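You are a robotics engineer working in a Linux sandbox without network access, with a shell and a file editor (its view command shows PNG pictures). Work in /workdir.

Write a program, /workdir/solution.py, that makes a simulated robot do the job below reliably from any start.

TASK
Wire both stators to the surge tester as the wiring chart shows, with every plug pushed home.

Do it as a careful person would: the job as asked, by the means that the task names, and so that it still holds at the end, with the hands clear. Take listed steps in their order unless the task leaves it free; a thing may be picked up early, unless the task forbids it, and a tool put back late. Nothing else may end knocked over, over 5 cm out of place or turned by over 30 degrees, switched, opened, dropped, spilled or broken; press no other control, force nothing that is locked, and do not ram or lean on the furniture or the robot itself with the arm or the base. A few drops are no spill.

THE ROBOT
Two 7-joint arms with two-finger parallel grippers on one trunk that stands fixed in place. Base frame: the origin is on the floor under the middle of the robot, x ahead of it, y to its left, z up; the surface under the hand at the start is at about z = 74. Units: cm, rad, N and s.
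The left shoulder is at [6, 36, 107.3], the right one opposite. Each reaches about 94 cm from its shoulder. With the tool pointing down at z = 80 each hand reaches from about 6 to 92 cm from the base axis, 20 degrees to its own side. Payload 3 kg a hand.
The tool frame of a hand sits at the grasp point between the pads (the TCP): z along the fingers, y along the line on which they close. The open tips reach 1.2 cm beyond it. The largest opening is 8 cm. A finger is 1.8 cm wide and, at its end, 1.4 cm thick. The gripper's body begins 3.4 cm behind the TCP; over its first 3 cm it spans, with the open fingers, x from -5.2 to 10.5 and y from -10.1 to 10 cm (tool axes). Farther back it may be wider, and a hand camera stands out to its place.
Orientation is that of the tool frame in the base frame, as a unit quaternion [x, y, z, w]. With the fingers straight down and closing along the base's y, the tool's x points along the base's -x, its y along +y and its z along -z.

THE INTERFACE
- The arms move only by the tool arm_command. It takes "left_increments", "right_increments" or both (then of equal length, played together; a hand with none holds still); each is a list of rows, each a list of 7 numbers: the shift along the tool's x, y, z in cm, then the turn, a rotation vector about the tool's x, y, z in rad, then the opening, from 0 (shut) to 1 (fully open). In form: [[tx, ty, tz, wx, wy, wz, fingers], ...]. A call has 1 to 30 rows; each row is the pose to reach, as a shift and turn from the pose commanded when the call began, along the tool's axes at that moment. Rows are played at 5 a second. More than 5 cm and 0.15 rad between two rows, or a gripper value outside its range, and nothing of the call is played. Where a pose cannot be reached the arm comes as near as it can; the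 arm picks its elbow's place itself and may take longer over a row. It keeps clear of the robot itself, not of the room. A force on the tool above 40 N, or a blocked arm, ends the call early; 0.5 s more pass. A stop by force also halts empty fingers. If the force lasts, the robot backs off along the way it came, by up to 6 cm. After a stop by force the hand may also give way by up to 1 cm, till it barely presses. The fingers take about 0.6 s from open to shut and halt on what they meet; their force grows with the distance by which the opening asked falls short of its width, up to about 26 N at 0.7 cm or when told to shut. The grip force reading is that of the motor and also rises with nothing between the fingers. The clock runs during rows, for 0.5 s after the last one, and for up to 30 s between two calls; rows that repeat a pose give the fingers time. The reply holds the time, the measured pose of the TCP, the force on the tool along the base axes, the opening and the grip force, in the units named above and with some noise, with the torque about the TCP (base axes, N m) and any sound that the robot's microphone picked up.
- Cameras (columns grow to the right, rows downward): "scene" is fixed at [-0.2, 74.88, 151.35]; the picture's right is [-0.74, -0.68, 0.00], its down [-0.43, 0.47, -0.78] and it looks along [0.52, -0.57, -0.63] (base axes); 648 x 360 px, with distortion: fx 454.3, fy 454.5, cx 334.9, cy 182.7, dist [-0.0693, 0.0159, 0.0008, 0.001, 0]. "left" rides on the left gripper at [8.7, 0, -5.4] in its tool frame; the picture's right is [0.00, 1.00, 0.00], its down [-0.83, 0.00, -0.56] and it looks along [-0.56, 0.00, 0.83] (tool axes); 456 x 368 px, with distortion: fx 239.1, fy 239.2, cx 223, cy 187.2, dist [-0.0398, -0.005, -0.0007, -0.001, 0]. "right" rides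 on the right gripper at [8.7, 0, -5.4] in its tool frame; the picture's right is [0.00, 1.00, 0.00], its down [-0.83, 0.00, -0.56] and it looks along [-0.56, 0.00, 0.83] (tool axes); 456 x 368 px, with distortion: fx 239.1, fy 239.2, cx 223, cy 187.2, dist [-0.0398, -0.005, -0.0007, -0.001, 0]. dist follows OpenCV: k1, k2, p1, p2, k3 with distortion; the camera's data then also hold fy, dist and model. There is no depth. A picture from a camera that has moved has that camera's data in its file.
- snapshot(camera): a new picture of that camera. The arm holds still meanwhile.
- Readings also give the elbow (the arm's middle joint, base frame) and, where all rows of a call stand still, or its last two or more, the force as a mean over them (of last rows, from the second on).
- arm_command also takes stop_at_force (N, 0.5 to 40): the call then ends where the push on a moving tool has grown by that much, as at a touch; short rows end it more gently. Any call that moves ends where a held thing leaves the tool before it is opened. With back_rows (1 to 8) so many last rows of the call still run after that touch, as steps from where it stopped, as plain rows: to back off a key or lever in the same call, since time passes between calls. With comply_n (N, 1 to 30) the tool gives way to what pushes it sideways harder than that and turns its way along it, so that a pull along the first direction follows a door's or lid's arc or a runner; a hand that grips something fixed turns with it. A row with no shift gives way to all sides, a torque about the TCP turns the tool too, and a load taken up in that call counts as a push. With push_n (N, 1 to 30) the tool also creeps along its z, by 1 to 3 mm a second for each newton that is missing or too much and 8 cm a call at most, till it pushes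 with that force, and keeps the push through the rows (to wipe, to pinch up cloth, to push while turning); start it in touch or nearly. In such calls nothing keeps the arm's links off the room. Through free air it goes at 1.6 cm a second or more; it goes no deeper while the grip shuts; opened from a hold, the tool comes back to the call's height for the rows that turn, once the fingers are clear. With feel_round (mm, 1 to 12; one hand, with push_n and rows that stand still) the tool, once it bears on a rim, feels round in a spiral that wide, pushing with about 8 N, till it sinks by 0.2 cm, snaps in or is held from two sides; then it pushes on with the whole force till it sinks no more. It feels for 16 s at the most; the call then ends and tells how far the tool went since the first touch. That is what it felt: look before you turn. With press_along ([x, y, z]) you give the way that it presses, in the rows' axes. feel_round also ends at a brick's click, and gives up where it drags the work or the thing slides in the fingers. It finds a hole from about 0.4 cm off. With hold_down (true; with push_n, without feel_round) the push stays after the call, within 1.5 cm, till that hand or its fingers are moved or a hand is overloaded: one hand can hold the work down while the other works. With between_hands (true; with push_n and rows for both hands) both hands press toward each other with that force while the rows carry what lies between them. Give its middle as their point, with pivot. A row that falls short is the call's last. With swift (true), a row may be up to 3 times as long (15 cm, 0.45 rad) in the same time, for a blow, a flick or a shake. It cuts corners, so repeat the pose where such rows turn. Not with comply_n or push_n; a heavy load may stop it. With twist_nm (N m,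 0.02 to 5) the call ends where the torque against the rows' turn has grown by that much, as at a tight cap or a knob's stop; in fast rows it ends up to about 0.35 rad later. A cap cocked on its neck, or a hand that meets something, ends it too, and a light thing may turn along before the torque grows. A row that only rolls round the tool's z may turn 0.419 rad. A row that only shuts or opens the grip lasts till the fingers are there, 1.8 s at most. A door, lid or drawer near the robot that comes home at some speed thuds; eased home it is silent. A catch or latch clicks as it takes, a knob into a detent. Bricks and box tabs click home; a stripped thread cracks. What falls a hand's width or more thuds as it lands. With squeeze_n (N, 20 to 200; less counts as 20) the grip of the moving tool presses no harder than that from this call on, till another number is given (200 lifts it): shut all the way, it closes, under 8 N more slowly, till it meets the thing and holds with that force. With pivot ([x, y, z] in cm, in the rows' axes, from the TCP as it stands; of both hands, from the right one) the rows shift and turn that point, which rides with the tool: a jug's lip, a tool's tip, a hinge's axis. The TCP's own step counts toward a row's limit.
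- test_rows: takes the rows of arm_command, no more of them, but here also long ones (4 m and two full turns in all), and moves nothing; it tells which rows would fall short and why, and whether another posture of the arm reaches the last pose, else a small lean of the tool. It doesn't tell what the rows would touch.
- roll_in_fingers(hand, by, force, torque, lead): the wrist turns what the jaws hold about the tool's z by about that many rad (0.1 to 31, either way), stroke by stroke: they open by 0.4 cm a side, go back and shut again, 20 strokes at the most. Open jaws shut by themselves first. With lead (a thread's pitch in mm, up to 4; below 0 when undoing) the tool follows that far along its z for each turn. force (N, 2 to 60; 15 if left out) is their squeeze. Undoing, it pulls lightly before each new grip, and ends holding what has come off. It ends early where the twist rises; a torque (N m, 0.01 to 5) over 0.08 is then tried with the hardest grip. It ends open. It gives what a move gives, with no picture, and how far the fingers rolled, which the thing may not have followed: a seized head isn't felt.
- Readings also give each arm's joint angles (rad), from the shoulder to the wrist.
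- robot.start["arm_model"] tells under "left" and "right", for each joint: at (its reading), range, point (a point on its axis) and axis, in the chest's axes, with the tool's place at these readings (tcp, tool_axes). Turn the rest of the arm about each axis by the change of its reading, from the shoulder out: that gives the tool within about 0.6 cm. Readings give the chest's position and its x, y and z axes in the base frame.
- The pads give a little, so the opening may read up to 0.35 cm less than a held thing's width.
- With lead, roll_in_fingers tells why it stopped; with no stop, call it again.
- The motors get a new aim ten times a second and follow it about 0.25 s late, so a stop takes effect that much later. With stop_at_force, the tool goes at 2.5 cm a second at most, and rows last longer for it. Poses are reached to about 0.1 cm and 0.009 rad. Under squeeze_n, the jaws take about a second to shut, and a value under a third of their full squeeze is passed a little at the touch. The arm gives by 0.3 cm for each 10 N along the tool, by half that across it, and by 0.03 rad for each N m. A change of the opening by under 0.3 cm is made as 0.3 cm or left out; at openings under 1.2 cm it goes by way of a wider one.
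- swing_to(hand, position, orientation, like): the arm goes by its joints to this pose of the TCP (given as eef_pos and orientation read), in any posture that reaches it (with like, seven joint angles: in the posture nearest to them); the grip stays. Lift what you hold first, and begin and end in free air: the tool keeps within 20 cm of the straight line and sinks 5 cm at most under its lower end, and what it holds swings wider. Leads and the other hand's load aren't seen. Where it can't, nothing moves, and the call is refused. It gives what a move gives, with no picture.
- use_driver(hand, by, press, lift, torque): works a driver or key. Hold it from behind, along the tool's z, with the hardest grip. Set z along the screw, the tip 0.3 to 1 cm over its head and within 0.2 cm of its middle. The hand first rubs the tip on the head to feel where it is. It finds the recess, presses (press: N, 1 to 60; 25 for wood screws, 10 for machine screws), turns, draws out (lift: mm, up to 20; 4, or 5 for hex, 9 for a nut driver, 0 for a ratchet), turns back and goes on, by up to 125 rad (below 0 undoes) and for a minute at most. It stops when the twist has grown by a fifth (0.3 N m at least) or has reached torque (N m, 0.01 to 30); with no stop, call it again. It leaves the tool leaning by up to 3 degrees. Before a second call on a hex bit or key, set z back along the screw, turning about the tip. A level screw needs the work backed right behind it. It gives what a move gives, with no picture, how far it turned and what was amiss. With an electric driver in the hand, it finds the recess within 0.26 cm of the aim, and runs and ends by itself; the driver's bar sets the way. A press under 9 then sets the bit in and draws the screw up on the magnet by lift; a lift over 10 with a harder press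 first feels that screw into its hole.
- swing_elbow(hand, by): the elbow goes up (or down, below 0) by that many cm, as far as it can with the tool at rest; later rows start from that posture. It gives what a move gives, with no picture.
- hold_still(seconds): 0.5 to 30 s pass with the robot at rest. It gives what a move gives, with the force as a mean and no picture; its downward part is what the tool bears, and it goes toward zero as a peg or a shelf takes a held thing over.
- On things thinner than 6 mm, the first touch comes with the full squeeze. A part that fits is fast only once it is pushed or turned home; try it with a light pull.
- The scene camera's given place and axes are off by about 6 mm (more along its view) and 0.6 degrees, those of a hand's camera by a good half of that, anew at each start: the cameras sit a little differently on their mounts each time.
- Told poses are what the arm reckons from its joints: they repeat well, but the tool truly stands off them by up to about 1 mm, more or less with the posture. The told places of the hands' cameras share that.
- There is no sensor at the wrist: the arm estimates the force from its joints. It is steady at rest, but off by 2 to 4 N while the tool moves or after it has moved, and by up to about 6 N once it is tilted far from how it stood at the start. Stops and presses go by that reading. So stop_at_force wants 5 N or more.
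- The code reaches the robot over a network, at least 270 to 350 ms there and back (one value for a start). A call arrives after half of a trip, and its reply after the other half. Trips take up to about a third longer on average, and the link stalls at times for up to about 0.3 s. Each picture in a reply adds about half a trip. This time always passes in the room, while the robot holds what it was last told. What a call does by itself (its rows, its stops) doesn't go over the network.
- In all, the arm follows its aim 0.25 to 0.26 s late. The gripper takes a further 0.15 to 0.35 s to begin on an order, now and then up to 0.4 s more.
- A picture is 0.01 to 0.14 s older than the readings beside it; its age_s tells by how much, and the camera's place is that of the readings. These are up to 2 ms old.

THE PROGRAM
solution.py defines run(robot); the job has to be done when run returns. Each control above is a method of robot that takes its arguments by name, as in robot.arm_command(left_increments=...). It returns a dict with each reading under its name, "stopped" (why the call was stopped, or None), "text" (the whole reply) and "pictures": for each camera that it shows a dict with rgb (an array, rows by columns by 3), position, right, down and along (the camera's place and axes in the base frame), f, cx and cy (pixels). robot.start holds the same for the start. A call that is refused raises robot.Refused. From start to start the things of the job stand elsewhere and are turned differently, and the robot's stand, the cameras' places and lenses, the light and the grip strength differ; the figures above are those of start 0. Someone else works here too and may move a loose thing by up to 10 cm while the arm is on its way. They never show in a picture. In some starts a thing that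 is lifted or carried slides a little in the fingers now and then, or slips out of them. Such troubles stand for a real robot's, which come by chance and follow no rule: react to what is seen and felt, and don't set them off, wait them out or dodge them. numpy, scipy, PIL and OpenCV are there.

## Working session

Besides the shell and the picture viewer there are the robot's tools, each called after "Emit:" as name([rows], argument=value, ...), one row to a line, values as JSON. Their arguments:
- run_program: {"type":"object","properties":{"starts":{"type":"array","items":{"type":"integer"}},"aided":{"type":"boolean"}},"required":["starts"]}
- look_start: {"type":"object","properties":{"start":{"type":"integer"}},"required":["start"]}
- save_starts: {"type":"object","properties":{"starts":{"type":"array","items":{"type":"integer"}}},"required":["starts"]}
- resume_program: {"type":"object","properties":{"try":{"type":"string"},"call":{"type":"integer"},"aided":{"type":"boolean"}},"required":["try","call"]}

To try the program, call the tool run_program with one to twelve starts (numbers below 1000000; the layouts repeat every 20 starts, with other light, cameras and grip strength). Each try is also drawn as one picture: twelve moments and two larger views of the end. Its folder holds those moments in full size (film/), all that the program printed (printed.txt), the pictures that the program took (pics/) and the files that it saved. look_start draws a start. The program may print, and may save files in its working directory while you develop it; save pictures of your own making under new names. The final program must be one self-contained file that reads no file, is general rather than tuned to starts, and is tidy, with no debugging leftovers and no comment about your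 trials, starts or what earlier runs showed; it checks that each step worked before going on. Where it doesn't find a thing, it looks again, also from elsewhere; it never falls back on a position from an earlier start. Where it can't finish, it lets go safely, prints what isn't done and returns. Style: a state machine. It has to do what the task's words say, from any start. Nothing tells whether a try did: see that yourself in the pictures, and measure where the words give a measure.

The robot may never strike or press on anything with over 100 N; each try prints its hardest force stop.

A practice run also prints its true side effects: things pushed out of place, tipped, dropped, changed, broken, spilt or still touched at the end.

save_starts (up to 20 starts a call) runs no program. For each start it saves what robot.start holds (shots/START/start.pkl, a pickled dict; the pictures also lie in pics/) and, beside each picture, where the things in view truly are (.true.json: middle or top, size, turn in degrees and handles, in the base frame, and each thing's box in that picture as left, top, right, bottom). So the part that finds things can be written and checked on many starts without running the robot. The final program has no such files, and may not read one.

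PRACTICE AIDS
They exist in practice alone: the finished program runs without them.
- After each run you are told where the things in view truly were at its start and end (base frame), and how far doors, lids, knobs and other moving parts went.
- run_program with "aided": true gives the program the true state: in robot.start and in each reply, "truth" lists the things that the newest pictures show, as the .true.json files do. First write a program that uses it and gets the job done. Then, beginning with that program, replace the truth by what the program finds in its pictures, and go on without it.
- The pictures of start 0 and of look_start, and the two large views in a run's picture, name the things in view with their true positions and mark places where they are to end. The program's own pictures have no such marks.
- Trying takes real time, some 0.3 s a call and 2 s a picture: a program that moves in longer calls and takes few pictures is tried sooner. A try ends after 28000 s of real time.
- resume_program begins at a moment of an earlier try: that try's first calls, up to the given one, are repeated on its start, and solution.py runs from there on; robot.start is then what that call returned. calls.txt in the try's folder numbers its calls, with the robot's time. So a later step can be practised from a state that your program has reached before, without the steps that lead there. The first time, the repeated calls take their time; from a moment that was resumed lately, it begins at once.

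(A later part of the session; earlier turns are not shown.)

Emit:
run_program(starts=[61,66,76,78,64,65,74,67,62,63,71,77])

```text
start 61: the program ran to its end; ended at 1841 s after 812 calls; force stops 0; side effects: none; picture: runs/033_start61/film.png
truly, at the start (base frame, cm): red test lead middle [37.8, 24.9, 74.3]; red plug middle [36.7, 13.3, 74.6], turned 96.0 degrees; red plug middle [40.7, 13.6, 74.6], turned 98.0 degrees; red test lead middle [58.9, -42.1, 74.3]; red plug middle [54.4, -31.4, 74.6], turned 106.0 degrees; red plug middle [58.3, -30.5, 74.6], turned 106.0 degrees; yellow test lead middle [45.9, -46.9, 74.3]; yellow plug middle [46.3, -35.2, 74.6], turned 84.0 degrees; yellow plug middle [50.3, -36.1, 74.6], turned 74.0 degrees; yellow test lead middle [63.1, 27.0, 74.3]; yellow plug middle [61.9, 15.6, 74.6], turned 92.0 degrees; yellow plug middle [65.9, 15.7, 74.6], turned 92.0 degrees; blue test lead middle [70.0, -46.3, 74.3]; blue plug middle [64.5, -36.1, 74.6], turned 102.0 degrees; blue plug middle [68.3, -34.8, 74.6], turned 113.0 degrees; blue test lead middle [50.0, 26.3, 74.3]
truly, at the end (base frame, cm): red test lead middle [57.2, 7.2, 80.7]; red plug middle [59.1, 3.3, 80.1], turned 90.0 degrees; red plug middle [51.3, 5.2, 81.1], turned -86.0 degrees; red test lead middle [51.4, -2.7, 82.0]; red plug middle [51.2, -11.2, 81.1], turned -89.0 degrees; red plug middle [59.0, -0.5, 80.1], turned 86.0 degrees; yellow test lead middle [57.5, -15.0, 82.9]; yellow plug middle [59.0, -8.1, 80.1], turned 91.0 degrees; yellow plug middle [51.1, -15.0, 81.1], turned -93.0 degrees; yellow test lead middle [50.7, -3.3, 82.7]; yellow plug middle [51.2, 1.4, 81.4], turned -80.0 degrees; yellow plug middle [59.0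, -4.3, 80.1], turned 95.0 degrees; blue test lead middle [49.6, -15.0, 83.6]; blue plug middle [51.1, -18.8, 81.1], turned -87.0 degrees; blue plug middle [59.0, -15.7, 80.1], turned 85.0 degrees; blue test lead middle [51.5, -9.3, 81.8]
filled 16 real 3438

start 66: the program ran to its end; ended at 1780 s after 754 calls; force stops 0; side effects: none; picture: runs/033_start66/film.png
truly, at the start (base frame, cm): red test lead middle [39.1, 37.5, 74.3]; red plug middle [37.0, 26.1, 74.6], turned 91.0 degrees; red plug middle [41.0, 26.0, 74.6], turned 93.0 degrees; red test lead middle [54.9, -32.7, 74.3]; red plug middle [53.4, -21.2, 74.6], turned 90.0 degrees; red plug middle [57.4, -21.4, 74.6], turned 90.0 degrees; yellow test lead middle [47.7, -36.6, 74.3]; yellow plug middle [45.1, -25.3, 74.6], turned 99.0 degrees; yellow plug middle [49.1, -25.1, 74.6], turned 89.0 degrees; yellow test lead middle [70.4, 36.3, 74.3]; yellow plug middle [65.8, 25.6, 74.6], turned 81.0 degrees; yellow plug middle [69.7, 24.7, 74.6], turned 73.0 degrees; blue test lead middle [68.7, -34.5, 74.3]; blue plug middle [62.9, -24.5, 74.6], turned 103.0 degrees; blue plug middle [66.7, -23.1, 74.6], turned 115.0 degrees; blue test lead middle [50.9, 38.0, 74.3]
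truly, at the end (base frame, cm): red test lead middle [54.4, 18.9, 82.0]; red plug middle [57.8, 13.9, 80.1], turned 92.0 degrees; red plug middle [50.1, 16.0, 81.1], turned -92.0 degrees; red test lead middle [51.0, 8.1, 82.1]; red plug middle [49.5, -0.4, 81.1], turned -92.0 degrees; red plug middle [57.8, 10.1, 80.1], turned 85.0 degrees; yellow test lead middle [50.3, 4.6, 82.0]; yellow plug middle [57.8, 6.3, 80.1], turned -89.0 degrees; yellow plug middle [49.9, 12.2, 81.1], turned 89.0 degrees; yellow test lead middle [49.1, 3.3, 83.4]; yellow plug middle [57.8, 2.5, 80.1], turned -91.0 degrees; yellow plug middle [49.4, -4.2, 81.1], turned 91.0 degrees; blue test lead middle [48.9, -4.4, 83.3]; blue plug middle [49.3, -8.0, 81.1], turned -86.0 degrees; blue plug middle [57.8, -5.1, 80.1], turned 88.0 degrees; blue test lead middle [49.3, 1.5, 84.5]
filled 16 real 3526

start 76: the program ran to its end; ended at 2820 s after 1348 calls; force stops 1, the hardest at 46 N; side effects: none; picture: runs/033_start76/film.png
truly, at the start (base frame, cm): red test lead middle [42.7, 29.5, 74.3]; red plug middle [41.8, 18.0, 74.6], turned 97.0 degrees; red plug middle [45.8, 18.3, 74.6], turned 99.0 degrees; red test lead middle [62.3, -45.4, 74.3]; red plug middle [59.5, -34.2, 74.6], turned 97.0 degrees; red plug middle [63.5, -33.9, 74.6], turned 97.0 degrees; yellow test lead middle [53.9, -44.2, 74.3]; yellow plug middle [52.1, -32.7, 74.6], turned 95.0 degrees; yellow plug middle [56.1, -32.8, 74.6], turned 85.0 degrees; yellow test lead middle [68.0, 24.8, 74.3]; yellow plug middle [66.8, 13.2, 74.6], turned 99.0 degrees; yellow plug middle [70.8, 13.5, 74.6], turned 91.0 degrees; blue test lead middle [75.2, -43.1, 74.3]; blue plug middle [75.1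, -31.5, 74.6], turned 74.0 degrees; blue plug middle [79.1, -32.1, 74.6], turned 86.0 degrees; blue test lead middle [52.7, 30.8, 74.3]
truly, at the end (base frame, cm): red test lead middle [63.9, -10.2, 82.4]; red plug middle [56.0, -13.0, 81.1], turned 84.0 degrees; red plug middle [64.2, -1.2, 80.1], turned -95.0 degrees; red test lead middle [59.6, -1.4, 81.6]; red plug middle [64.1, 2.7, 80.1], turned -89.0 degrees; red plug middle [56.6, 3.4, 81.1], turned 89.0 degrees; yellow test lead middle [62.8, -15.1, 83.1]; yellow plug middle [64.4, -8.8, 80.1], turned 90.0 degrees; yellow plug middle [55.9, -16.8, 81.1], turned -89.0 degrees; yellow test lead middle [56.5, -6.1, 82.4]; yellow plug middle [56.4, -0.4, 81.1], turned -97.0 degrees; yellow plug middle [64.4, -5.0, 80.1], turned 99.0 degrees; blue test lead middle [64.4, -5.0, 83.2]; blue plug middle [56.3, -4.2, 81.1], turned 95.0 degrees; blue plug middle [64.6, -12.6, 80.1], turned -90.0 degrees; blue test lead middle [62.7, -21.7, 83.2]
Not done: too long
filled 14 real 5806

start 78: the program ran to its end; ended at 1905 s after 851 calls; force stops 0; side effects: none; picture: runs/033_start78/film.png
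truly, at the start (base frame, cm): red test lead middle [36.5, 28.1, 74.3]; red plug middle [35.3, 16.6, 74.6], turned 95.0 degrees; red plug middle [39.2, 16.8, 74.6], turned 98.0 degrees; red test lead middle [55.4, -40.5, 74.3]; red plug middle [53.2, -29.3, 74.6], turned 94.0 degrees; red plug middle [57.0, -29.0, 74.6], turned 94.0 degrees; yellow test lead middle [49.4, -41.4, 74.3]; yellow plug middle [45.3, -30.5, 74.6], turned 114.0 degrees; yellow plug middle [49.5, -29.9, 74.6], turned 90.0 degrees; yellow test lead middle [63.4, 28.4, 74.3]; yellow plug middle [61.4, 17.0, 74.6], turned 95.0 degrees; yellow plug middle [65.3, 17.0, 74.6], turned 87.0 degrees; blue test lead middle [68.5, -41.7, 74.3]; blue plug middle [67.0, -30.2, 74.6], turned 81.0 degrees; blue plug middle [71.0, -30.4, 74.6], turned 93.0 degrees; blue test lead middle [45.9, 31.3, 74.3]
truly, at the end (base frame, cm): red test lead middle [58.1, -4.2, 82.9]; red plug middle [50.1, -7.2, 81.1], turned 86.0 degrees; red plug middle [58.7, 4.1, 80.1], turned -91.0 degrees; red test lead middle [51.6, 3.5, 82.4]; red plug middle [58.8, 7.9, 80.1], turned -86.0 degrees; red plug middle [50.1, 9.2, 81.1], turned 87.0 degrees; yellow test lead middle [57.0, -10.7, 82.3]; yellow plug middle [58.5, -3.5, 80.1], turned 90.0 degrees; yellow plug middle [50.1, -11.0, 81.1], turned -89.0 degrees; yellow test lead middle [50.6, -0.8, 82.3]; yellow plug middle [50.1, 5.5, 81.1], turned -93.0 degrees; yellow plug middle [58.6, 0.3, 80.1], turned 95.0 degrees; blue test lead middle [49.0, -10.7, 83.5]; blue plug middle [50.2, -14.7, 81.1], turned -84.0 degrees; blue plug middle [58.3, -11.1, 80.1], turned 86.0 degrees; blue test lead middle [58.3, 0.6, 83.0]
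filled 16 real 3803

start 64: the program ran to its end; ended at 1862 s after 800 calls; force stops 0; side effects: none; picture: runs/033_start64/film.png
truly, at the start (base frame, cm): red test lead middle [46.1, 33.2, 74.3]; red plug middle [41.1, 22.7, 74.6], turned 76.0 degrees; red plug middle [45.0, 21.6, 74.6], turned 78.0 degrees; red test lead middle [60.1, -38.8, 74.4]; red plug middle [58.8, -27.7, 74.6], turned 49.0 degrees; red plug middle [60.8, -27.1, 74.6], turned 20.0 degrees; yellow test lead middle [54.0, -33.8, 74.3]; yellow plug middle [51.7, -22.4, 74.6], turned 99.0 degrees; yellow plug middle [55.7, -22.3, 74.6], turned 87.0 degrees; yellow test lead middle [69.4, 40.0, 74.3]; yellow plug middle [66.6, 28.7, 74.6], turned 88.0 degrees; yellow plug middle [70.6, 28.4, 74.6], turned 83.0 degrees; blue test lead middle [64.8, -40.1, 74.4]; blue plug middle [67.2, -28.6, 74.6], turned 23.0 degrees; blue plug middle [70.4, -30.1, 74.6], turned 114.0 degrees; blue test lead middle [53.8, 35.7, 74.3]
truly, at the end (base frame, cm): red test lead middle [55.4, 10.2, 83.0]; red plug middle [55.4, 13.5, 81.1], turned -94.0 degrees; red plug middle [64.0, 13.3, 80.1], turned 99.0 degrees; red test lead middle [58.7, 3.3, 80.4]; red plug middle [64.1, 9.5, 80.1], turned -2.0 degrees; red plug middle [55.3, -2.9, 81.1], turned 0.0 degrees; yellow test lead middle [63.4, 11.9, 85.2]; yellow plug middle [55.4, 9.7, 81.1], turned 93.0 degrees; yellow plug middle [64.1, 5.7, 80.1], turned -89.0 degrees; yellow test lead middle [55.6, 2.0, 83.5]; yellow plug middle [64.1, 1.9, 80.1], turned -91.0 degrees; yellow plug middle [55.3, -6.7, 81.1], turned 92.0 degrees; blue test lead middle [62.9, 4.7, 82.5]; blue plug middle [55.4, 5.9, 81.1], turned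 85.0 degrees; blue plug middle [64.0, -1.9, 80.1], turned -90.0 degrees; blue test lead middle [56.6, -2.8, 83.6]
filled 16 real 3319

start 65: the program ran to its end; ended at 1977 s after 877 calls; force stops 0; side effects: none; picture: runs/033_start65/film.png
truly, at the start (base frame, cm): red test lead middle [48.9, 32.6, 74.3]; red plug middle [44.0, 22.1, 74.6], turned 76.0 degrees; red plug middle [47.9, 21.1, 74.6], turned 79.0 degrees; red test lead middle [68.0, -39.1, 74.3]; red plug middle [64.0, -28.3, 74.6], turned 103.0 degrees; red plug middle [68.0, -27.6, 74.6], turned 103.0 degrees; yellow test lead middle [59.7, -32.8, 74.3]; yellow plug middle [55.9, -21.8, 74.6], turned 105.0 degrees; yellow plug middle [59.8, -21.2, 74.6], turned 95.0 degrees; yellow test lead middle [73.5, 33.3, 74.4]; yellow plug middle [75.5, 21.9, 74.6], turned -161.0 degrees; yellow plug middle [79.4, 23.3, 74.6], turned -161.0 degrees; blue test lead middle [77.9, -38.3, 74.3]; blue plug middle [73.0, -27.8, 74.6], turned 98.0 degrees; blue plug middle [76.9, -26.8, 74.6], turned 110.0 degrees; blue test lead middle [63.6, 32.0, 74.3]
truly, at the end (base frame, cm): red test lead middle [61.9, 5.6, 82.2]; red plug middle [68.8, 9.0, 80.1], turned -91.0 degrees; red plug middle [60.3, -2.5, 81.1], turned 87.0 degrees; red test lead middle [66.3, 17.9, 82.8]; red plug middle [60.4, 13.9, 81.1], turned 97.0 degrees; red plug middle [69.0, 12.8, 80.1], turned -87.0 degrees; yellow test lead middle [60.2, 3.6, 82.7]; yellow plug middle [68.6, 5.2, 80.1], turned -92.0 degrees; yellow plug middle [60.4, 10.1, 81.1], turned 90.0 degrees; yellow test lead middle [67.4, -5.9, 83.9]; yellow plug middle [60.3, -6.3, 81.1], turned 90.0 degrees; yellow plug middle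 [68.5, 1.4, 80.1], turned -91.0 degrees; blue test lead middle [59.0, 0.0, 82.2]; blue plug middle [68.3, -2.3, 80.1], turned -91.0 degrees; blue plug middle [60.4, 6.3, 81.1], turned 84.0 degrees; blue test lead middle [61.5, -2.3, 83.6]
filled 16 real 3956

start 74: the program ran to its end; ended at 1786 s after 769 calls; force stops 0; side effects: none; picture: runs/033_start74/film.png
truly, at the start (base frame, cm): red test lead middle [47.1, 35.0, 74.3]; red plug middle [45.0, 23.6, 74.6], turned 91.0 degrees; red plug middle [49.0, 23.6, 74.6], turned 93.0 degrees; red test lead middle [61.2, -36.0, 74.4]; red plug middle [64.5, -25.2, 74.6], turned -19.0 degrees; red plug middle [68.3, -26.6, 74.6], turned -16.0 degrees; yellow test lead middle [57.9, -38.5, 74.3]; yellow plug middle [54.6, -28.0, 74.6], turned 65.0 degrees; yellow plug middle [59.1, -26.3, 74.6], turned -87.0 degrees; yellow test lead middle [71.2, 35.4, 74.3]; yellow plug middle [72.2, 23.8, 74.6], turned 110.0 degrees; yellow plug middle [76.0, 24.9, 74.6], turned 102.0 degrees; blue test lead middle [79.7, -35.1, 74.3]; blue plug middle [74.9, -24.6, 74.6], turned 98.0 degrees; blue plug middle [78.8, -23.5, 74.6], turned 110.0 degrees; blue test lead middle [58.1, 34.1, 74.3]
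truly, at the end (base frame, cm): red test lead middle [68.3, 1.5, 82.9]; red plug middle [60.3, -2.5, 81.1], turned 85.0 degrees; red plug middle [69.2, 10.2, 80.1], turned -91.0 degrees; red test lead middle [66.8, 9.2, 83.0]; red plug middle [60.3, 13.9, 81.1], turned 85.0 degrees; red plug middle [69.4, 14.0, 80.1], turned -93.0 degrees; yellow test lead middle [66.5, -3.6, 83.1]; yellow plug middle [68.9, 2.6, 80.1], turned 91.0 degrees; yellow plug middle [60.3, -6.3, 81.1], turned -88.0 degrees; yellow test lead middle [65.1, 11.8, 82.7]; yellow plug middle [69.1, 6.4, 80.1], turned 92.0 degrees; yellow plug middle [60.3, 10.1, 81.1], turned -90.0 degrees; blue test lead middle [61.1, -3.7, 85.5]; blue plug middle [60.3, -10.1, 81.1], turned -89.0 degrees; blue plug middle [68.5, -5.0, 80.1], turned 89.0 degrees; blue test lead middle [60.0, 1.7, 83.6]
filled 16 real 3241

start 67: the program ran to its end; ended at 1967 s after 834 calls; force stops 0; side effects: none; picture: runs/033_start67/film.png
truly, at the start (base frame, cm): red test lead middle [47.8, 41.6, 74.3]; red plug middle [45.5, 30.2, 74.6], turned 90.0 degrees; red plug middle [49.5, 30.1, 74.6], turned 92.0 degrees; red test lead middle [64.7, -33.6, 74.3]; red plug middle [63.3, -22.1, 74.6], turned 89.0 degrees; red plug middle [67.3, -22.3, 74.6], turned 90.0 degrees; yellow test lead middle [57.0, -33.9, 74.3]; yellow plug middle [56.0, -22.4, 74.6], turned 91.0 degrees; yellow plug middle [60.0, -22.7, 74.6], turned 81.0 degrees; yellow test lead middle [71.0, 39.5, 74.4]; yellow plug middle [74.0, 28.1, 74.6], turned -65.0 degrees; yellow plug middle [77.7, 30.2, 74.6], turned -45.0 degrees; blue test lead middle [75.2, -28.3, 74.3]; blue plug middle [77.4, -16.9, 74.6],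 turned 62.0 degrees; blue plug middle [81.1, -18.3, 74.6], turned 74.0 degrees; blue test lead middle [56.5, 38.0, 74.3]
truly, at the end (base frame, cm): red test lead middle [61.7, 13.2, 82.3]; red plug middle [59.4, 18.3, 81.1], turned -94.0 degrees; red plug middle [68.1, 17.6, 80.1], turned 97.0 degrees; red test lead middle [66.9, 5.4, 82.5]; red plug middle [68.2, 13.8, 80.1], turned 91.0 degrees; red plug middle [60.0, 1.9, 81.1], turned -89.0 degrees; yellow test lead middle [67.6, 16.0, 83.1]; yellow plug middle [59.6, 14.5, 81.1], turned 96.0 degrees; yellow plug middle [68.4, 10.0, 80.1], turned -88.0 degrees; yellow test lead middle [67.2, -0.3, 83.2]; yellow plug middle [68.5, 6.2, 80.1], turned 88.0 degrees; yellow plug middle [60.1, -1.9, 81.1], turned -92.0 degrees; blue test lead middle [65.4, -6.2, 82.7]; blue plug middle [68.7, -1.4, 80.1], turned 89.0 degrees; blue plug middle [60.2, -5.7, 81.1], turned -90.0 degrees; blue test lead middle [68.1, 10.4, 84.5]
filled 16 real 3761

start 62: the program ran to its end; ended at 2534 s after 1229 calls; force stops 2, the hardest at 43 N; side effects: none; picture: runs/033_start62/film.png
truly, at the start (base frame, cm): red test lead middle [30.4, 28.6, 74.1]; red plug middle [34.3, 17.6, 74.6], turned -155.0 degrees; red plug middle [37.8, 19.6, 74.6], turned -159.0 degrees; red test lead middle [55.1, -40.3, 74.3]; red plug middle [54.3, -28.7, 74.6], turned 84.0 degrees; red plug middle [58.3, -29.2, 74.6], turned 85.0 degrees; yellow test lead middle [48.7, -40.9, 74.3]; yellow plug middle [45.3, -29.8, 74.6], turned 106.0 degrees; yellow plug middle [49.3, -29.3, 74.6], turned 96.0 degrees; yellow test lead middle [69.8, 29.3, 74.3]; yellow plug middle [68.0, 17.8, 74.6], turned 96.0 degrees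; yellow plug middle [72.0, 17.9, 74.6], turned 88.0 degrees; blue test lead middle [61.6, -43.0, 74.3]; blue plug middle [63.3, -31.6, 74.6], turned 65.0 degrees; blue plug middle [67.1, -32.8, 74.6], turned 77.0 degrees; blue test lead middle [51.9, 32.4, 74.4]
truly, at the end (base frame, cm): red test lead middle [57.9, -4.2, 82.6]; red plug middle [50.4, -7.5, 81.1], turned 89.0 degrees; red plug middle [58.5, 3.8, 80.1], turned -93.0 degrees; red test lead middle [50.8, 3.8, 82.2]; red plug middle [58.4, 7.6, 80.1], turned -88.0 degrees; red plug middle [50.3, 8.9, 81.1], turned 88.0 degrees; yellow test lead middle [50.7, -1.6, 82.0]; yellow plug middle [58.6, 0.0, 80.1], turned -89.0 degrees; yellow plug middle [50.3, 5.1, 81.1], turned 89.0 degrees; yellow test lead middle [50.1, -3.9, 82.7]; yellow plug middle [58.7, -3.8, 80.1], turned -101.0 degrees; yellow plug middle [50.4, -11.3, 81.1], turned 95.0 degrees; blue test lead middle [49.6, -11.1, 83.9]; blue plug middle [50.3, -15.1, 81.1], turned -86.0 degrees; blue plug middle [58.9, -11.3, 80.1], turned 82.0 degrees; blue test lead middle [49.8, -4.0, 82.0]
Not done: the hanging plug could not be gripped
filled 12 real 5210

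start 63: the program did not end by itself; ended at 22330 s after 20334 calls; force stops 0; side effects: surge plug7a is still touched; surge plug7b is still touched; picture: runs/033_start63/film.png
truly, at the start (base frame, cm): red test lead middle [42.0, 21.6, 74.3]; red plug middle [42.7, 10.1, 74.6], turned 105.0 degrees; red plug middle [46.6, 11.0, 74.6], turned 107.0 degrees; red test lead middle [59.9, -48.4, 74.3]; red plug middle [57.8, -37.0, 74.6], turned 93.0 degrees; red plug middle [61.8, -37.0, 74.6], turned 93.0 degrees; yellow test lead middle [52.9, -48.5, 74.3]; yellow plug middle [50.6, -37.2, 74.6], turned 98.0 degrees; yellow plug middle [54.6, -37.0, 74.6], turned 88.0 degrees; yellow test lead middle [74.1, 22.0, 74.3]; yellow plug middle [69.9, 11.2, 74.6], turned 83.0 degrees; yellow plug middle [73.8, 10.4, 74.6], turned 75.0 degrees; blue test lead middle [73.7, -51.9, 74.3]; blue plug middle [71.6, -40.5, 74.6], turned 83.0 degrees; blue plug middle [75.6, -40.5, 74.6], turned 95.0 degrees; blue test lead middle [54.0, 19.9, 74.3]
truly, at the end (base frame, cm): red test lead middle [61.3, 0.8, 80.6]; red plug middle [63.7, -2.2, 80.1], turned 90.0 degrees; red plug middle [56.3, -1.9, 81.1], turned -87.0 degrees; red test lead middle [61.7, -14.6, 82.6]; red plug middle [63.7, -6.0, 80.1], turned 90.0 degrees; red plug middle [55.5, -18.3, 81.1], turned -87.0 degrees; yellow test lead middle [55.7, -15.8, 83.2]; yellow plug middle [55.3, -22.1, 81.1], turned -89.0 degrees; yellow plug middle [63.7, -13.6, 80.1], turned 87.0 degrees; yellow test lead middle [58.4, -3.8, 82.6]; yellow plug middle [56.1, -5.7, 81.1], turned -90.0 degrees; yellow plug middle [63.7, -9.8, 80.1], turned 91.0 degrees; blue test lead middle [55.0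, -20.1, 84.3]; blue plug middle [55.1, -25.9, 81.1], turned -89.0 degrees; blue plug middle [63.7, -21.2, 80.1], turned 88.0 degrees; blue test lead middle [61.0, -9.8, 83.4]

start 71: the program ran to its end; ended at 1802 s after 799 calls; force stops 1, the hardest at 40 N; side effects: none; picture: runs/033_start71/film.png
truly, at the start (base frame, cm): red test lead middle [55.7, 32.5, 74.4]; red plug middle [49.3, 23.1, 74.6], turned 15.0 degrees; red plug middle [52.7, 21.1, 74.6], turned -10.0 degrees; red test lead middle [69.2, -41.8, 74.3]; red plug middle [68.8, -30.2, 74.6], turned 85.0 degrees; red plug middle [72.7, -30.8, 74.6], turned 85.0 degrees; yellow test lead middle [60.7, -38.5, 74.3]; yellow plug middle [60.3, -26.9, 74.6], turned 88.0 degrees; yellow plug middle [64.3, -27.4, 74.6], turned 78.0 degrees; yellow test lead middle [83.7, 30.3, 74.3]; yellow plug middle [80.8, 19.0, 74.6], turned 90.0 degrees; yellow plug middle [84.7, 18.7, 74.6], turned 82.0 degrees; blue test lead middle [85.0, -39.0, 74.3]; blue plug middle [82.6, -27.6, 74.6], turned 85.0 degrees; blue plug middle [86.6, -27.5, 74.6], turned 97.0 degrees; blue test lead middle [60.8, 35.0, 74.3]
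truly, at the end (base frame, cm): red test lead middle [67.1, 1.1, 82.1]; red plug middle [74.9, 4.1, 80.1], turned -89.0 degrees; red plug middle [65.4, -7.5, 81.1], turned 88.0 degrees; red test lead middle [72.5, 13.2, 85.0]; red plug middle [65.4, 8.9, 81.1], turned 97.0 degrees; red plug middle [75.0, 7.9, 80.1], turned -89.0 degrees; yellow test lead middle [72.6, -10.7, 82.1]; yellow plug middle [74.6, -3.5, 80.1], turned 90.0 degrees; yellow plug middle [65.3, -11.3, 81.1], turned -90.0 degrees; yellow test lead middle [65.9, 0.2, 82.3]; yellow plug middle [65.4, 5.1, 81.1], turned -95.0 degrees; yellow plug middle [74.7, 0.3, 80.1], turned 95.0 degrees; blue test lead middle [65.1, -9.6, 84.2]; blue plug middle [65.4, -15.1, 81.1], turned -89.0 degrees; blue plug middle [74.4, -11.1, 80.1], turned 86.0 degrees; blue test lead middle [73.8, 0.8, 83.1]
filled 16 real 3195

start 77: the program ran to its end; ended at 2104 s after 927 calls; force stops 0; side effects: none; picture: runs/033_start77/film.png
truly, at the start (base frame, cm): red test lead middle [47.7, 27.8, 75.3]; red plug middle [46.1, 16.2, 74.6], turned 175.0 degrees; red plug middle [51.2, 17.1, 74.6], turned -161.0 degrees; red test lead middle [67.1, -44.3, 74.3]; red plug middle [64.0, -33.1, 74.6], turned 98.0 degrees; red plug middle [68.0, -32.7, 74.6], turned 98.0 degrees; yellow test lead middle [59.9, -46.0, 74.3]; yellow plug middle [55.5, -35.2, 74.6], turned 108.0 degrees; yellow plug middle [59.5, -34.4, 74.6], turned 98.0 degrees; yellow test lead middle [77.3, 28.9, 74.3]; yellow plug middle [72.8, 18.2, 74.6], turned 82.0 degrees; yellow plug middle [76.6, 17.3, 74.6], turned 74.0 degrees; blue test lead middle [74.6, -47.5, 74.3]; blue plug middle [76.1, -36.0, 74.6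], turned 66.0 degrees; blue plug middle [79.9, -37.2, 74.6], turned 78.0 degrees; blue test lead middle [56.2, 24.5, 74.3]
truly, at the end (base frame, cm): red test lead middle [63.3, 6.0, 81.2]; red plug middle [68.1, 2.3, 80.1], turned -174.0 degrees; red plug middle [60.4, 3.9, 81.1], turned -179.0 degrees; red test lead middle [60.0, -3.7, 82.7]; red plug middle [60.4, -12.5, 81.1], turned -87.0 degrees; red plug middle [68.2, -1.5, 80.1], turned 89.0 degrees; yellow test lead middle [67.0, -16.3, 82.3]; yellow plug middle [68.4, -9.1, 80.1], turned 91.0 degrees; yellow plug middle [60.4, -16.3, 81.1], turned -90.0 degrees; yellow test lead middle [59.6, -4.4, 83.4]; yellow plug middle [60.4, 0.1, 81.1], turned -94.0 degrees; yellow plug middle [68.3, -5.3, 80.1], turned 97.0 degrees; blue test lead middle [59.4, -16.1, 83.5]; blue plug middle [60.4, -20.1, 81.1], turned -83.0 degrees; blue plug middle [68.7, -16.7, 80.1], turned 89.0 degrees; blue test lead middle [68.5, -4.8, 82.8]
filled 16 real 4102
```

```bash
cd /workdir; for d in runs/033_*; do echo "== $d"; grep -E "FAILURE|GIVEUP|heard [^s]|STOPPED|Traceback|SHORT|slipped|STATE (let_hang|lay_down|unplug)|INSERT.*False" $d/log.txt | cut -c1-150; done
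```

```text
== runs/033_start61
229 524    FAILURE the hanging plug could not be gripped
365 808    FAILURE the hanging plug could not be gripped
372 819    SHORT right [-0.62 -7.36 -0.18] 2 deg goal [ 59.28  -1.75 101.57] [-2.429, -0.36, 2.806, 1.716, -2.866, -0.572, -0.262] : row 4 (row 4: joi
373 820    SHORT right [-3.21 17.91 -8.18] 2 deg goal [ 61.78 -27.17 109.57] [-2.431, -0.356, 2.806, 1.723, -2.864, -0.571, -0.265] : row 1 (row 1: jo
== runs/033_start62
281 614    INSERT (2, 1, 'yellow') miss [0. 0. 0.] depth 1.55 False F [ 3.1 -3.2  1.3] None
337 743    FAILURE the hanging plug could not be gripped
435 951    FAILURE the hanging plug could not be gripped
483 1041    INSERT (4, 2, 'blue') miss [0. 0. 0.] depth 1.55 False F [2.4 0.3 3.4] None
708 1530    INSERT (6, 3, 'green') miss [0. 0. 0.] depth 1.59 False F [ 1.7 -2.2  5.8] None
727 1574    INSERT (6, 3, 'green') miss [0. 0. 0.] depth 1.64 False F [ 2.4 -3.8  6.6] None
728 1576    heard pop
750 1629    INSERT (6, 3, 'green') miss [0. 0. 0.] depth 1.52 False F [ 0.1 -3.   4.6] None
769 1671    INSERT (6, 3, 'green') miss [0. 0. 0.] depth 1.62 False F [ 4.1 -2.3  4.5] None
770 1673    heard pop
789 1714    INSERT (6, 3, 'green') miss [0. 0. 0.] depth 1.63 False F [ 2.6 -1.2  6. ] None
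812 1769    INSERT (6, 3, 'green') miss [0. 0. 0.] depth 1.59 False F [ 3.5 -2.8  5. ] None
813 1771    heard pop
832 1818    INSERT (6, 3, 'green') miss [0. 0. 0.] depth 1.61 False F [ 4.6 -4.4  4.8] None
851 1858    INSERT (6, 3, 'green') miss [0. 0. 0.] depth 1.62 False F [ 5.  -4.2  4.2] None
853 1862    FAILURE a plug would not go in
854 1864 STATE unplug (6, 3, 'green')
860 1878    heard pop
863 1882 STATE let_hang (6, 3, 'green')
864 1886    STOPPED stopped in row 16 (left hand): the force on the tool passed its limit at 43 N (the reading None
864 1886    FAILURE stopped in row 16 (left hand): the force on the tool passed its limit at 43 N (the readings are from
867 1894 STATE let_hang (6, 3, 'green')
868 1898    STOPPED stopped in row 12 (right hand): the force on the tool passed its limit at 40 N (the readin None
868 1898    FAILURE stopped in row 12 (right hand): the force on the tool passed its limit at 40 N (the readings are fro
871 1906 STATE let_hang (6, 3, 'green')
886 1931    SHORT left [ 0.07 -0.28  0.65] 3 deg goal [ 57.7    0.67 100.34] [-1.459, -0.473, 2.021, 1.988, 0.271, 0.777, -2.37] 
887 1933    STOPPED stopped in row 6 (left hand): the force on the tool changed by as much as was asked; the c 5
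889 1938    FAILURE the hanging plug could not be gripped
902 1957    SHORT left [ 0.01 -0.26  0.78] 3 deg goal [59.14  1.56 98.62] [-1.429, -0.606, 1.951, 1.986, 0.443, 0.747, -2.505] 
903 1959    STOPPED stopped in row 4 (left hand): the force on the tool changed by as much as was asked; the c 5
905 1963    FAILURE the hanging plug could not be gripped
923 1993    FAILURE the hanging plug could not be gripped
935 2010    FAILURE the hanging plug could not be gripped
954 2038    FAILURE the hanging plug could not be gripped
972 2064    FAILURE the hanging plug could not be gripped
972 2064    FAILURE the hanging plug could not be taken
972 2064 STATE lay_down (6, 3, 'green')
1064 2236    SHORT left [-0.33 -0.15  0.41] 18 deg goal [ 60.84  -3.61 104.33] [-1.873, -0.281, 2.501, 1.991, -0.361, 0.494, -2.182] : row 6 (row 6: t
1065 2237    STOPPED stopped in row 3 (left hand): the force on the tool changed by as much as was asked; the c 5
1067 2240    SHORT left [10.55 -4.78 -0.36] 18 deg goal [ 49.86   0.95 105.33] [-1.868, -0.278, 2.498, 1.986, -0.333, 0.506, -2.208] : row 1 (row 1: t
1067 2240    FAILURE the hanging plug could not be gripped
1121 2329    FAILURE the hanging plug could not be gripped
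1142 2361    SHORT left [-0.63 -0.32  0.03] 0 deg goal [ 58.05  -2.88 102.39] [-1.557, -0.452, 2.194, 1.876, -0.047, 0.859, -1.848] : row 14 (row 14: 
1145 2372    SHORT left [-0.82 -0.39 -0.06] 0 deg goal [ 58.05  -2.88 102.39] [0.761, 0.288, -0.023, 1.857, -0.494, 0.941, -1.567] : row 12 (row 12: t
1147 2374    SHORT left [-2.24  0.48 -0.07] 0 deg goal [ 59.46  -3.76 102.39] [0.761, 0.288, -0.023, 1.857, -0.494, 0.941, -1.567] : row 1 (row 1: the
1150 2380    FAILURE the hanging plug could not be gripped
1183 2429    FAILURE the hanging plug could not be gripped
1216 2481    SHORT left [-0.72 -0.35  0.01] 0 deg goal [ 58.12  -2.92 102.26] [0.836, 0.291, -0.106, 1.861, -0.471, 0.922, -1.592] : row 14 (row 14: t
1219 2488    SHORT left [-0.83 -0.29  0.01] 0 deg goal [ 58.12  -2.92 102.26] [0.787, 0.288, -0.052, 1.862, -0.49, 0.93, -1.571] : row 12 (row 12: the
1221 2490    SHORT left [-2.27  0.41  0.03] 0 deg goal [ 59.54  -3.61 102.26] [0.787, 0.286, -0.052, 1.862, -0.49, 0.93, -1.571] : row 1 (row 1: the a
1224 2495 GIVEUP the hanging plug could not be gripped
== runs/033_start63
64 129    FAILURE the hanging plug could not be gripped
383 829    FAILURE the hanging plug could not be gripped
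747 1655    SHORT right [0.08 0.03 0.84] 0 deg goal [ 62.59 -28.74  85.47] [-2.625, -0.386, 2.868, 2.37, 0.623, -0.026, -3.489] : row 4 (row 4: the ar
749 1656    SHORT right [-2.   -0.    0.88] 0 deg goal [ 64.75 -28.73  85.31] [-2.632, -0.389, 2.873, 2.367, 0.623, -0.028, -3.492] : row 1 (row 1: th
750 1658    FAILURE a plug would not go in
751 1659 STATE let_hang (7, 7, 'green')
767 1686    SHORT right [ 1.    3.24 -0.31] 17 deg goal [ 58.   -8.5 102.3] [-1.871, -0.524, 2.196, 1.689, -2.606, -0.571, -0.101] : row 2 (row 2: the
767 1686    SHORT left [-0.05 -4.15  8.44] 0 deg goal [ 58.    8.5 118.3] [0.281, -0.079, 0.319, 1.782, -0.264, 1.066, -2.45] : row 2 (row 2: the arm 
== runs/033_start64
562 1287    INSERT (5, 6, 'blue') miss [0. 0. 0.] depth 1.39 False F [ 1.4 -1.   5.2] None
752 1722    INSERT (7, 7, 'green') miss [0. 0. 0.] depth 0.05 False F [ 5.  -1.9  4.7] None
== runs/033_start65
263 579    FAILURE the hanging plug could not be gripped
288 616    FAILURE the hanging plug could not be gripped
313 651    FAILURE the hanging plug could not be gripped
558 1226    FAILURE the hanging plug could not be gripped
704 1558    INSERT (6, 3, 'green') miss [0. 0. 0.] depth 1.57 False F [ 3.1 -2.3  4.8] None
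722 1601    INSERT (6, 3, 'green') miss [0. 0. 0.] depth 1.61 False F [ 3.8 -1.4  6. ] None
758 1694    FAILURE a plug could not be brought into the open
770 1720    FAILURE a plug could not be brought into the open
782 1746    FAILURE a plug could not be brought into the open
== runs/033_start66
283 649    INSERT (2, 1, 'yellow') miss [0. 0. 0.] depth 1.55 False F [ 1.3  0.4 -1. ] None
302 692    INSERT (2, 1, 'yellow') miss [0. 0. 0.] depth 1.57 False F [ 0.5 -1.7 -0.4] None
== runs/033_start67
153 340    FAILURE the hanging plug could not be gripped
427 998    FAILURE a plug could not be brought into the open
439 1028    FAILURE a plug could not be brought into the open
== runs/033_start71
14 30    SHORT left [ -0.17  -7.22 -10.11] 33 deg goal [ 70.69   2.67 104.  ] [0.539, 1.211, 0.075, 0.44, -0.059, 1.679, 0.086] : row 1 (row 1: the ar
93 181    STOPPED stopped in row 3 (right hand): the force on the tool passed its limit at 40 N (the reading None
93 181    FAILURE stopped in row 3 (right hand): the force on the tool passed its limit at 40 N (the readings are from
95 184    heard pop
== runs/033_start74
== runs/033_start76
266 561    FAILURE the hanging plug could not be gripped
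325 694    INSERT (2, 1, 'yellow') miss [0. 0. 0.] depth 1.58 False F [ 3.1 -1.6  3.1] None
499 1081    INSERT (4, 2, 'blue') miss [0. 0. 0.] depth 1.61 False F [1.5 3.  5.2] None
676 1490    FAILURE the hanging plug could not be gripped
725 1582    INSERT (6, 3, 'green') miss [0. 0. 0.] depth 0.03 False F [-1.3  0.7  0.8] None
742 1615    INSERT (6, 3, 'green') miss [0. 0. 0.] depth 0.03 False F [-1.9  2.7  3. ] None
759 1649    INSERT (6, 3, 'green') miss [-0.22  0.    0.  ] depth 0.01 False F [-3.1  0.7  1.1] None
776 1683    INSERT (6, 3, 'green') miss [0.22 0.   0.  ] depth 0.05 False F [-3.2  1.5  3.8] None
793 1715    INSERT (6, 3, 'green') miss [0.  0.2 0. ] depth 0.03 False F [-1.3  2.7  1.1] None
810 1748    INSERT (6, 3, 'green') miss [ 0.  -0.2  0. ] depth 0.02 False F [-1.2  3.   2.2] None
831 1791    INSERT (6, 3, 'green') miss [-0.42  0.    0.  ] depth 1.56 False F [1.4 4.9 1.1] None
848 1825    INSERT (6, 3, 'green') miss [-0.42  0.    0.  ] depth 0.01 False F [-2.2  2.7  3.1] None
850 1828    FAILURE a plug would not go in
851 1829 STATE let_hang (6, 3, 'green')
853 1835    STOPPED stopped in row 16 (right hand): the force on the tool passed its limit at 46 N (the readin None
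853 1835    FAILURE stopped in row 16 (right hand): the force on the tool passed its limit at 46 N (the readings are fro
856 1844 STATE let_hang (6, 3, 'green')
879 1883    STOPPED stopped in row 13 (right hand): the force on the tool changed by as much as was asked; the 5
881 1887    FAILURE the hanging plug could not be gripped
920 1956    INSERT (6, 3, 'green') miss [0. 0. 0.] depth 1.58 False F [0.3 4.3 3.3] None
941 1996    INSERT (6, 3, 'green') miss [0. 0. 0.] depth 1.53 False F [1.2 2.7 4.1] None
958 2033    INSERT (6, 3, 'green') miss [0. 0. 0.] depth 1.56 False F [-1.   2.6  3. ] None
1064 2283    FAILURE the hanging plug could not be gripped
1084 2314    STOPPED stopped in row 10 (right hand): the force on the tool changed by as much as was asked; the 5
1086 2318    FAILURE the hanging plug could not be gripped
1157 2436    FAILURE the hanging plug could not be taken
1157 2436 STATE lay_down (7, 7, 'green')
1195 2523    FAILURE the hanging plug could not be taken
1195 2523 STATE lay_down (7, 7, 'green')
1244 2621    FAILURE the hanging plug could not be gripped
1343 2784    FAILURE the hanging plug could not be taken
1343 2784 STATE lay_down (7, 7, 'green')
1343 2784 GIVEUP too long
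== runs/033_start77
63 128    FAILURE the hanging plug could not be gripped
132 275    INSERT (0, 0, 'red') miss [0. 0. 0.] depth 1.63 False F [4.7 1.1 3.2] None
133 278    heard pop
150 315    INSERT (0, 0, 'red') miss [0. 0. 0.] depth 1.61 False F [3.8 1.4 5.8] None
290 650    FAILURE the hanging plug could not be gripped
449 1008    INSERT (3, 5, 'yellow') miss [0. 0. 0.] depth 0.02 False F [1.  1.3 2.1] None
467 1044    INSERT (3, 5, 'yellow') miss [0. 0. 0.] depth 0.07 False F [1.1 1.8 3. ] None
484 1078    INSERT (3, 5, 'yellow') miss [-0.22  0.    0.  ] depth 0.02 False F [0.1 0.2 2.9] None
501 1112    INSERT (3, 5, 'yellow') miss [0.22 0.   0.  ] depth 0.04 False F [1.3 2.2 1.9] None
518 1147    INSERT (3, 5, 'yellow') miss [0.  0.2 0. ] depth 0.01 False F [0.1 1.4 2.8] None
== runs/033_start78
173 371    INSERT (1, 4, 'red') miss [0. 0. 0.] depth 0.04 False F [ 0.4 -1.4  2.5] None
185 391    INSERT (1, 4, 'red') miss [0. 0. 0.] depth 0.01 False F [ 0.7 -2.8  3.4] None
196 409    INSERT (1, 4, 'red') miss [-0.22  0.    0.  ] depth 0.01 False F [ 0.8 -2.8  1.4] None
207 427    INSERT (1, 4, 'red') miss [0.22 0.   0.  ] depth 0.01 False F [-1.4 -1.2  1.4] None
273 583    FAILURE the hanging plug could not be gripped
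343 722    INSERT (2, 1, 'yellow') miss [0. 0. 0.] depth 1.57 False F [ 3.6 -4.5  0. ] None
729 1606    INSERT (6, 3, 'green') miss [0. 0. 0.] depth 0.01 False F [-0.7 -2.8  1.4] None
```

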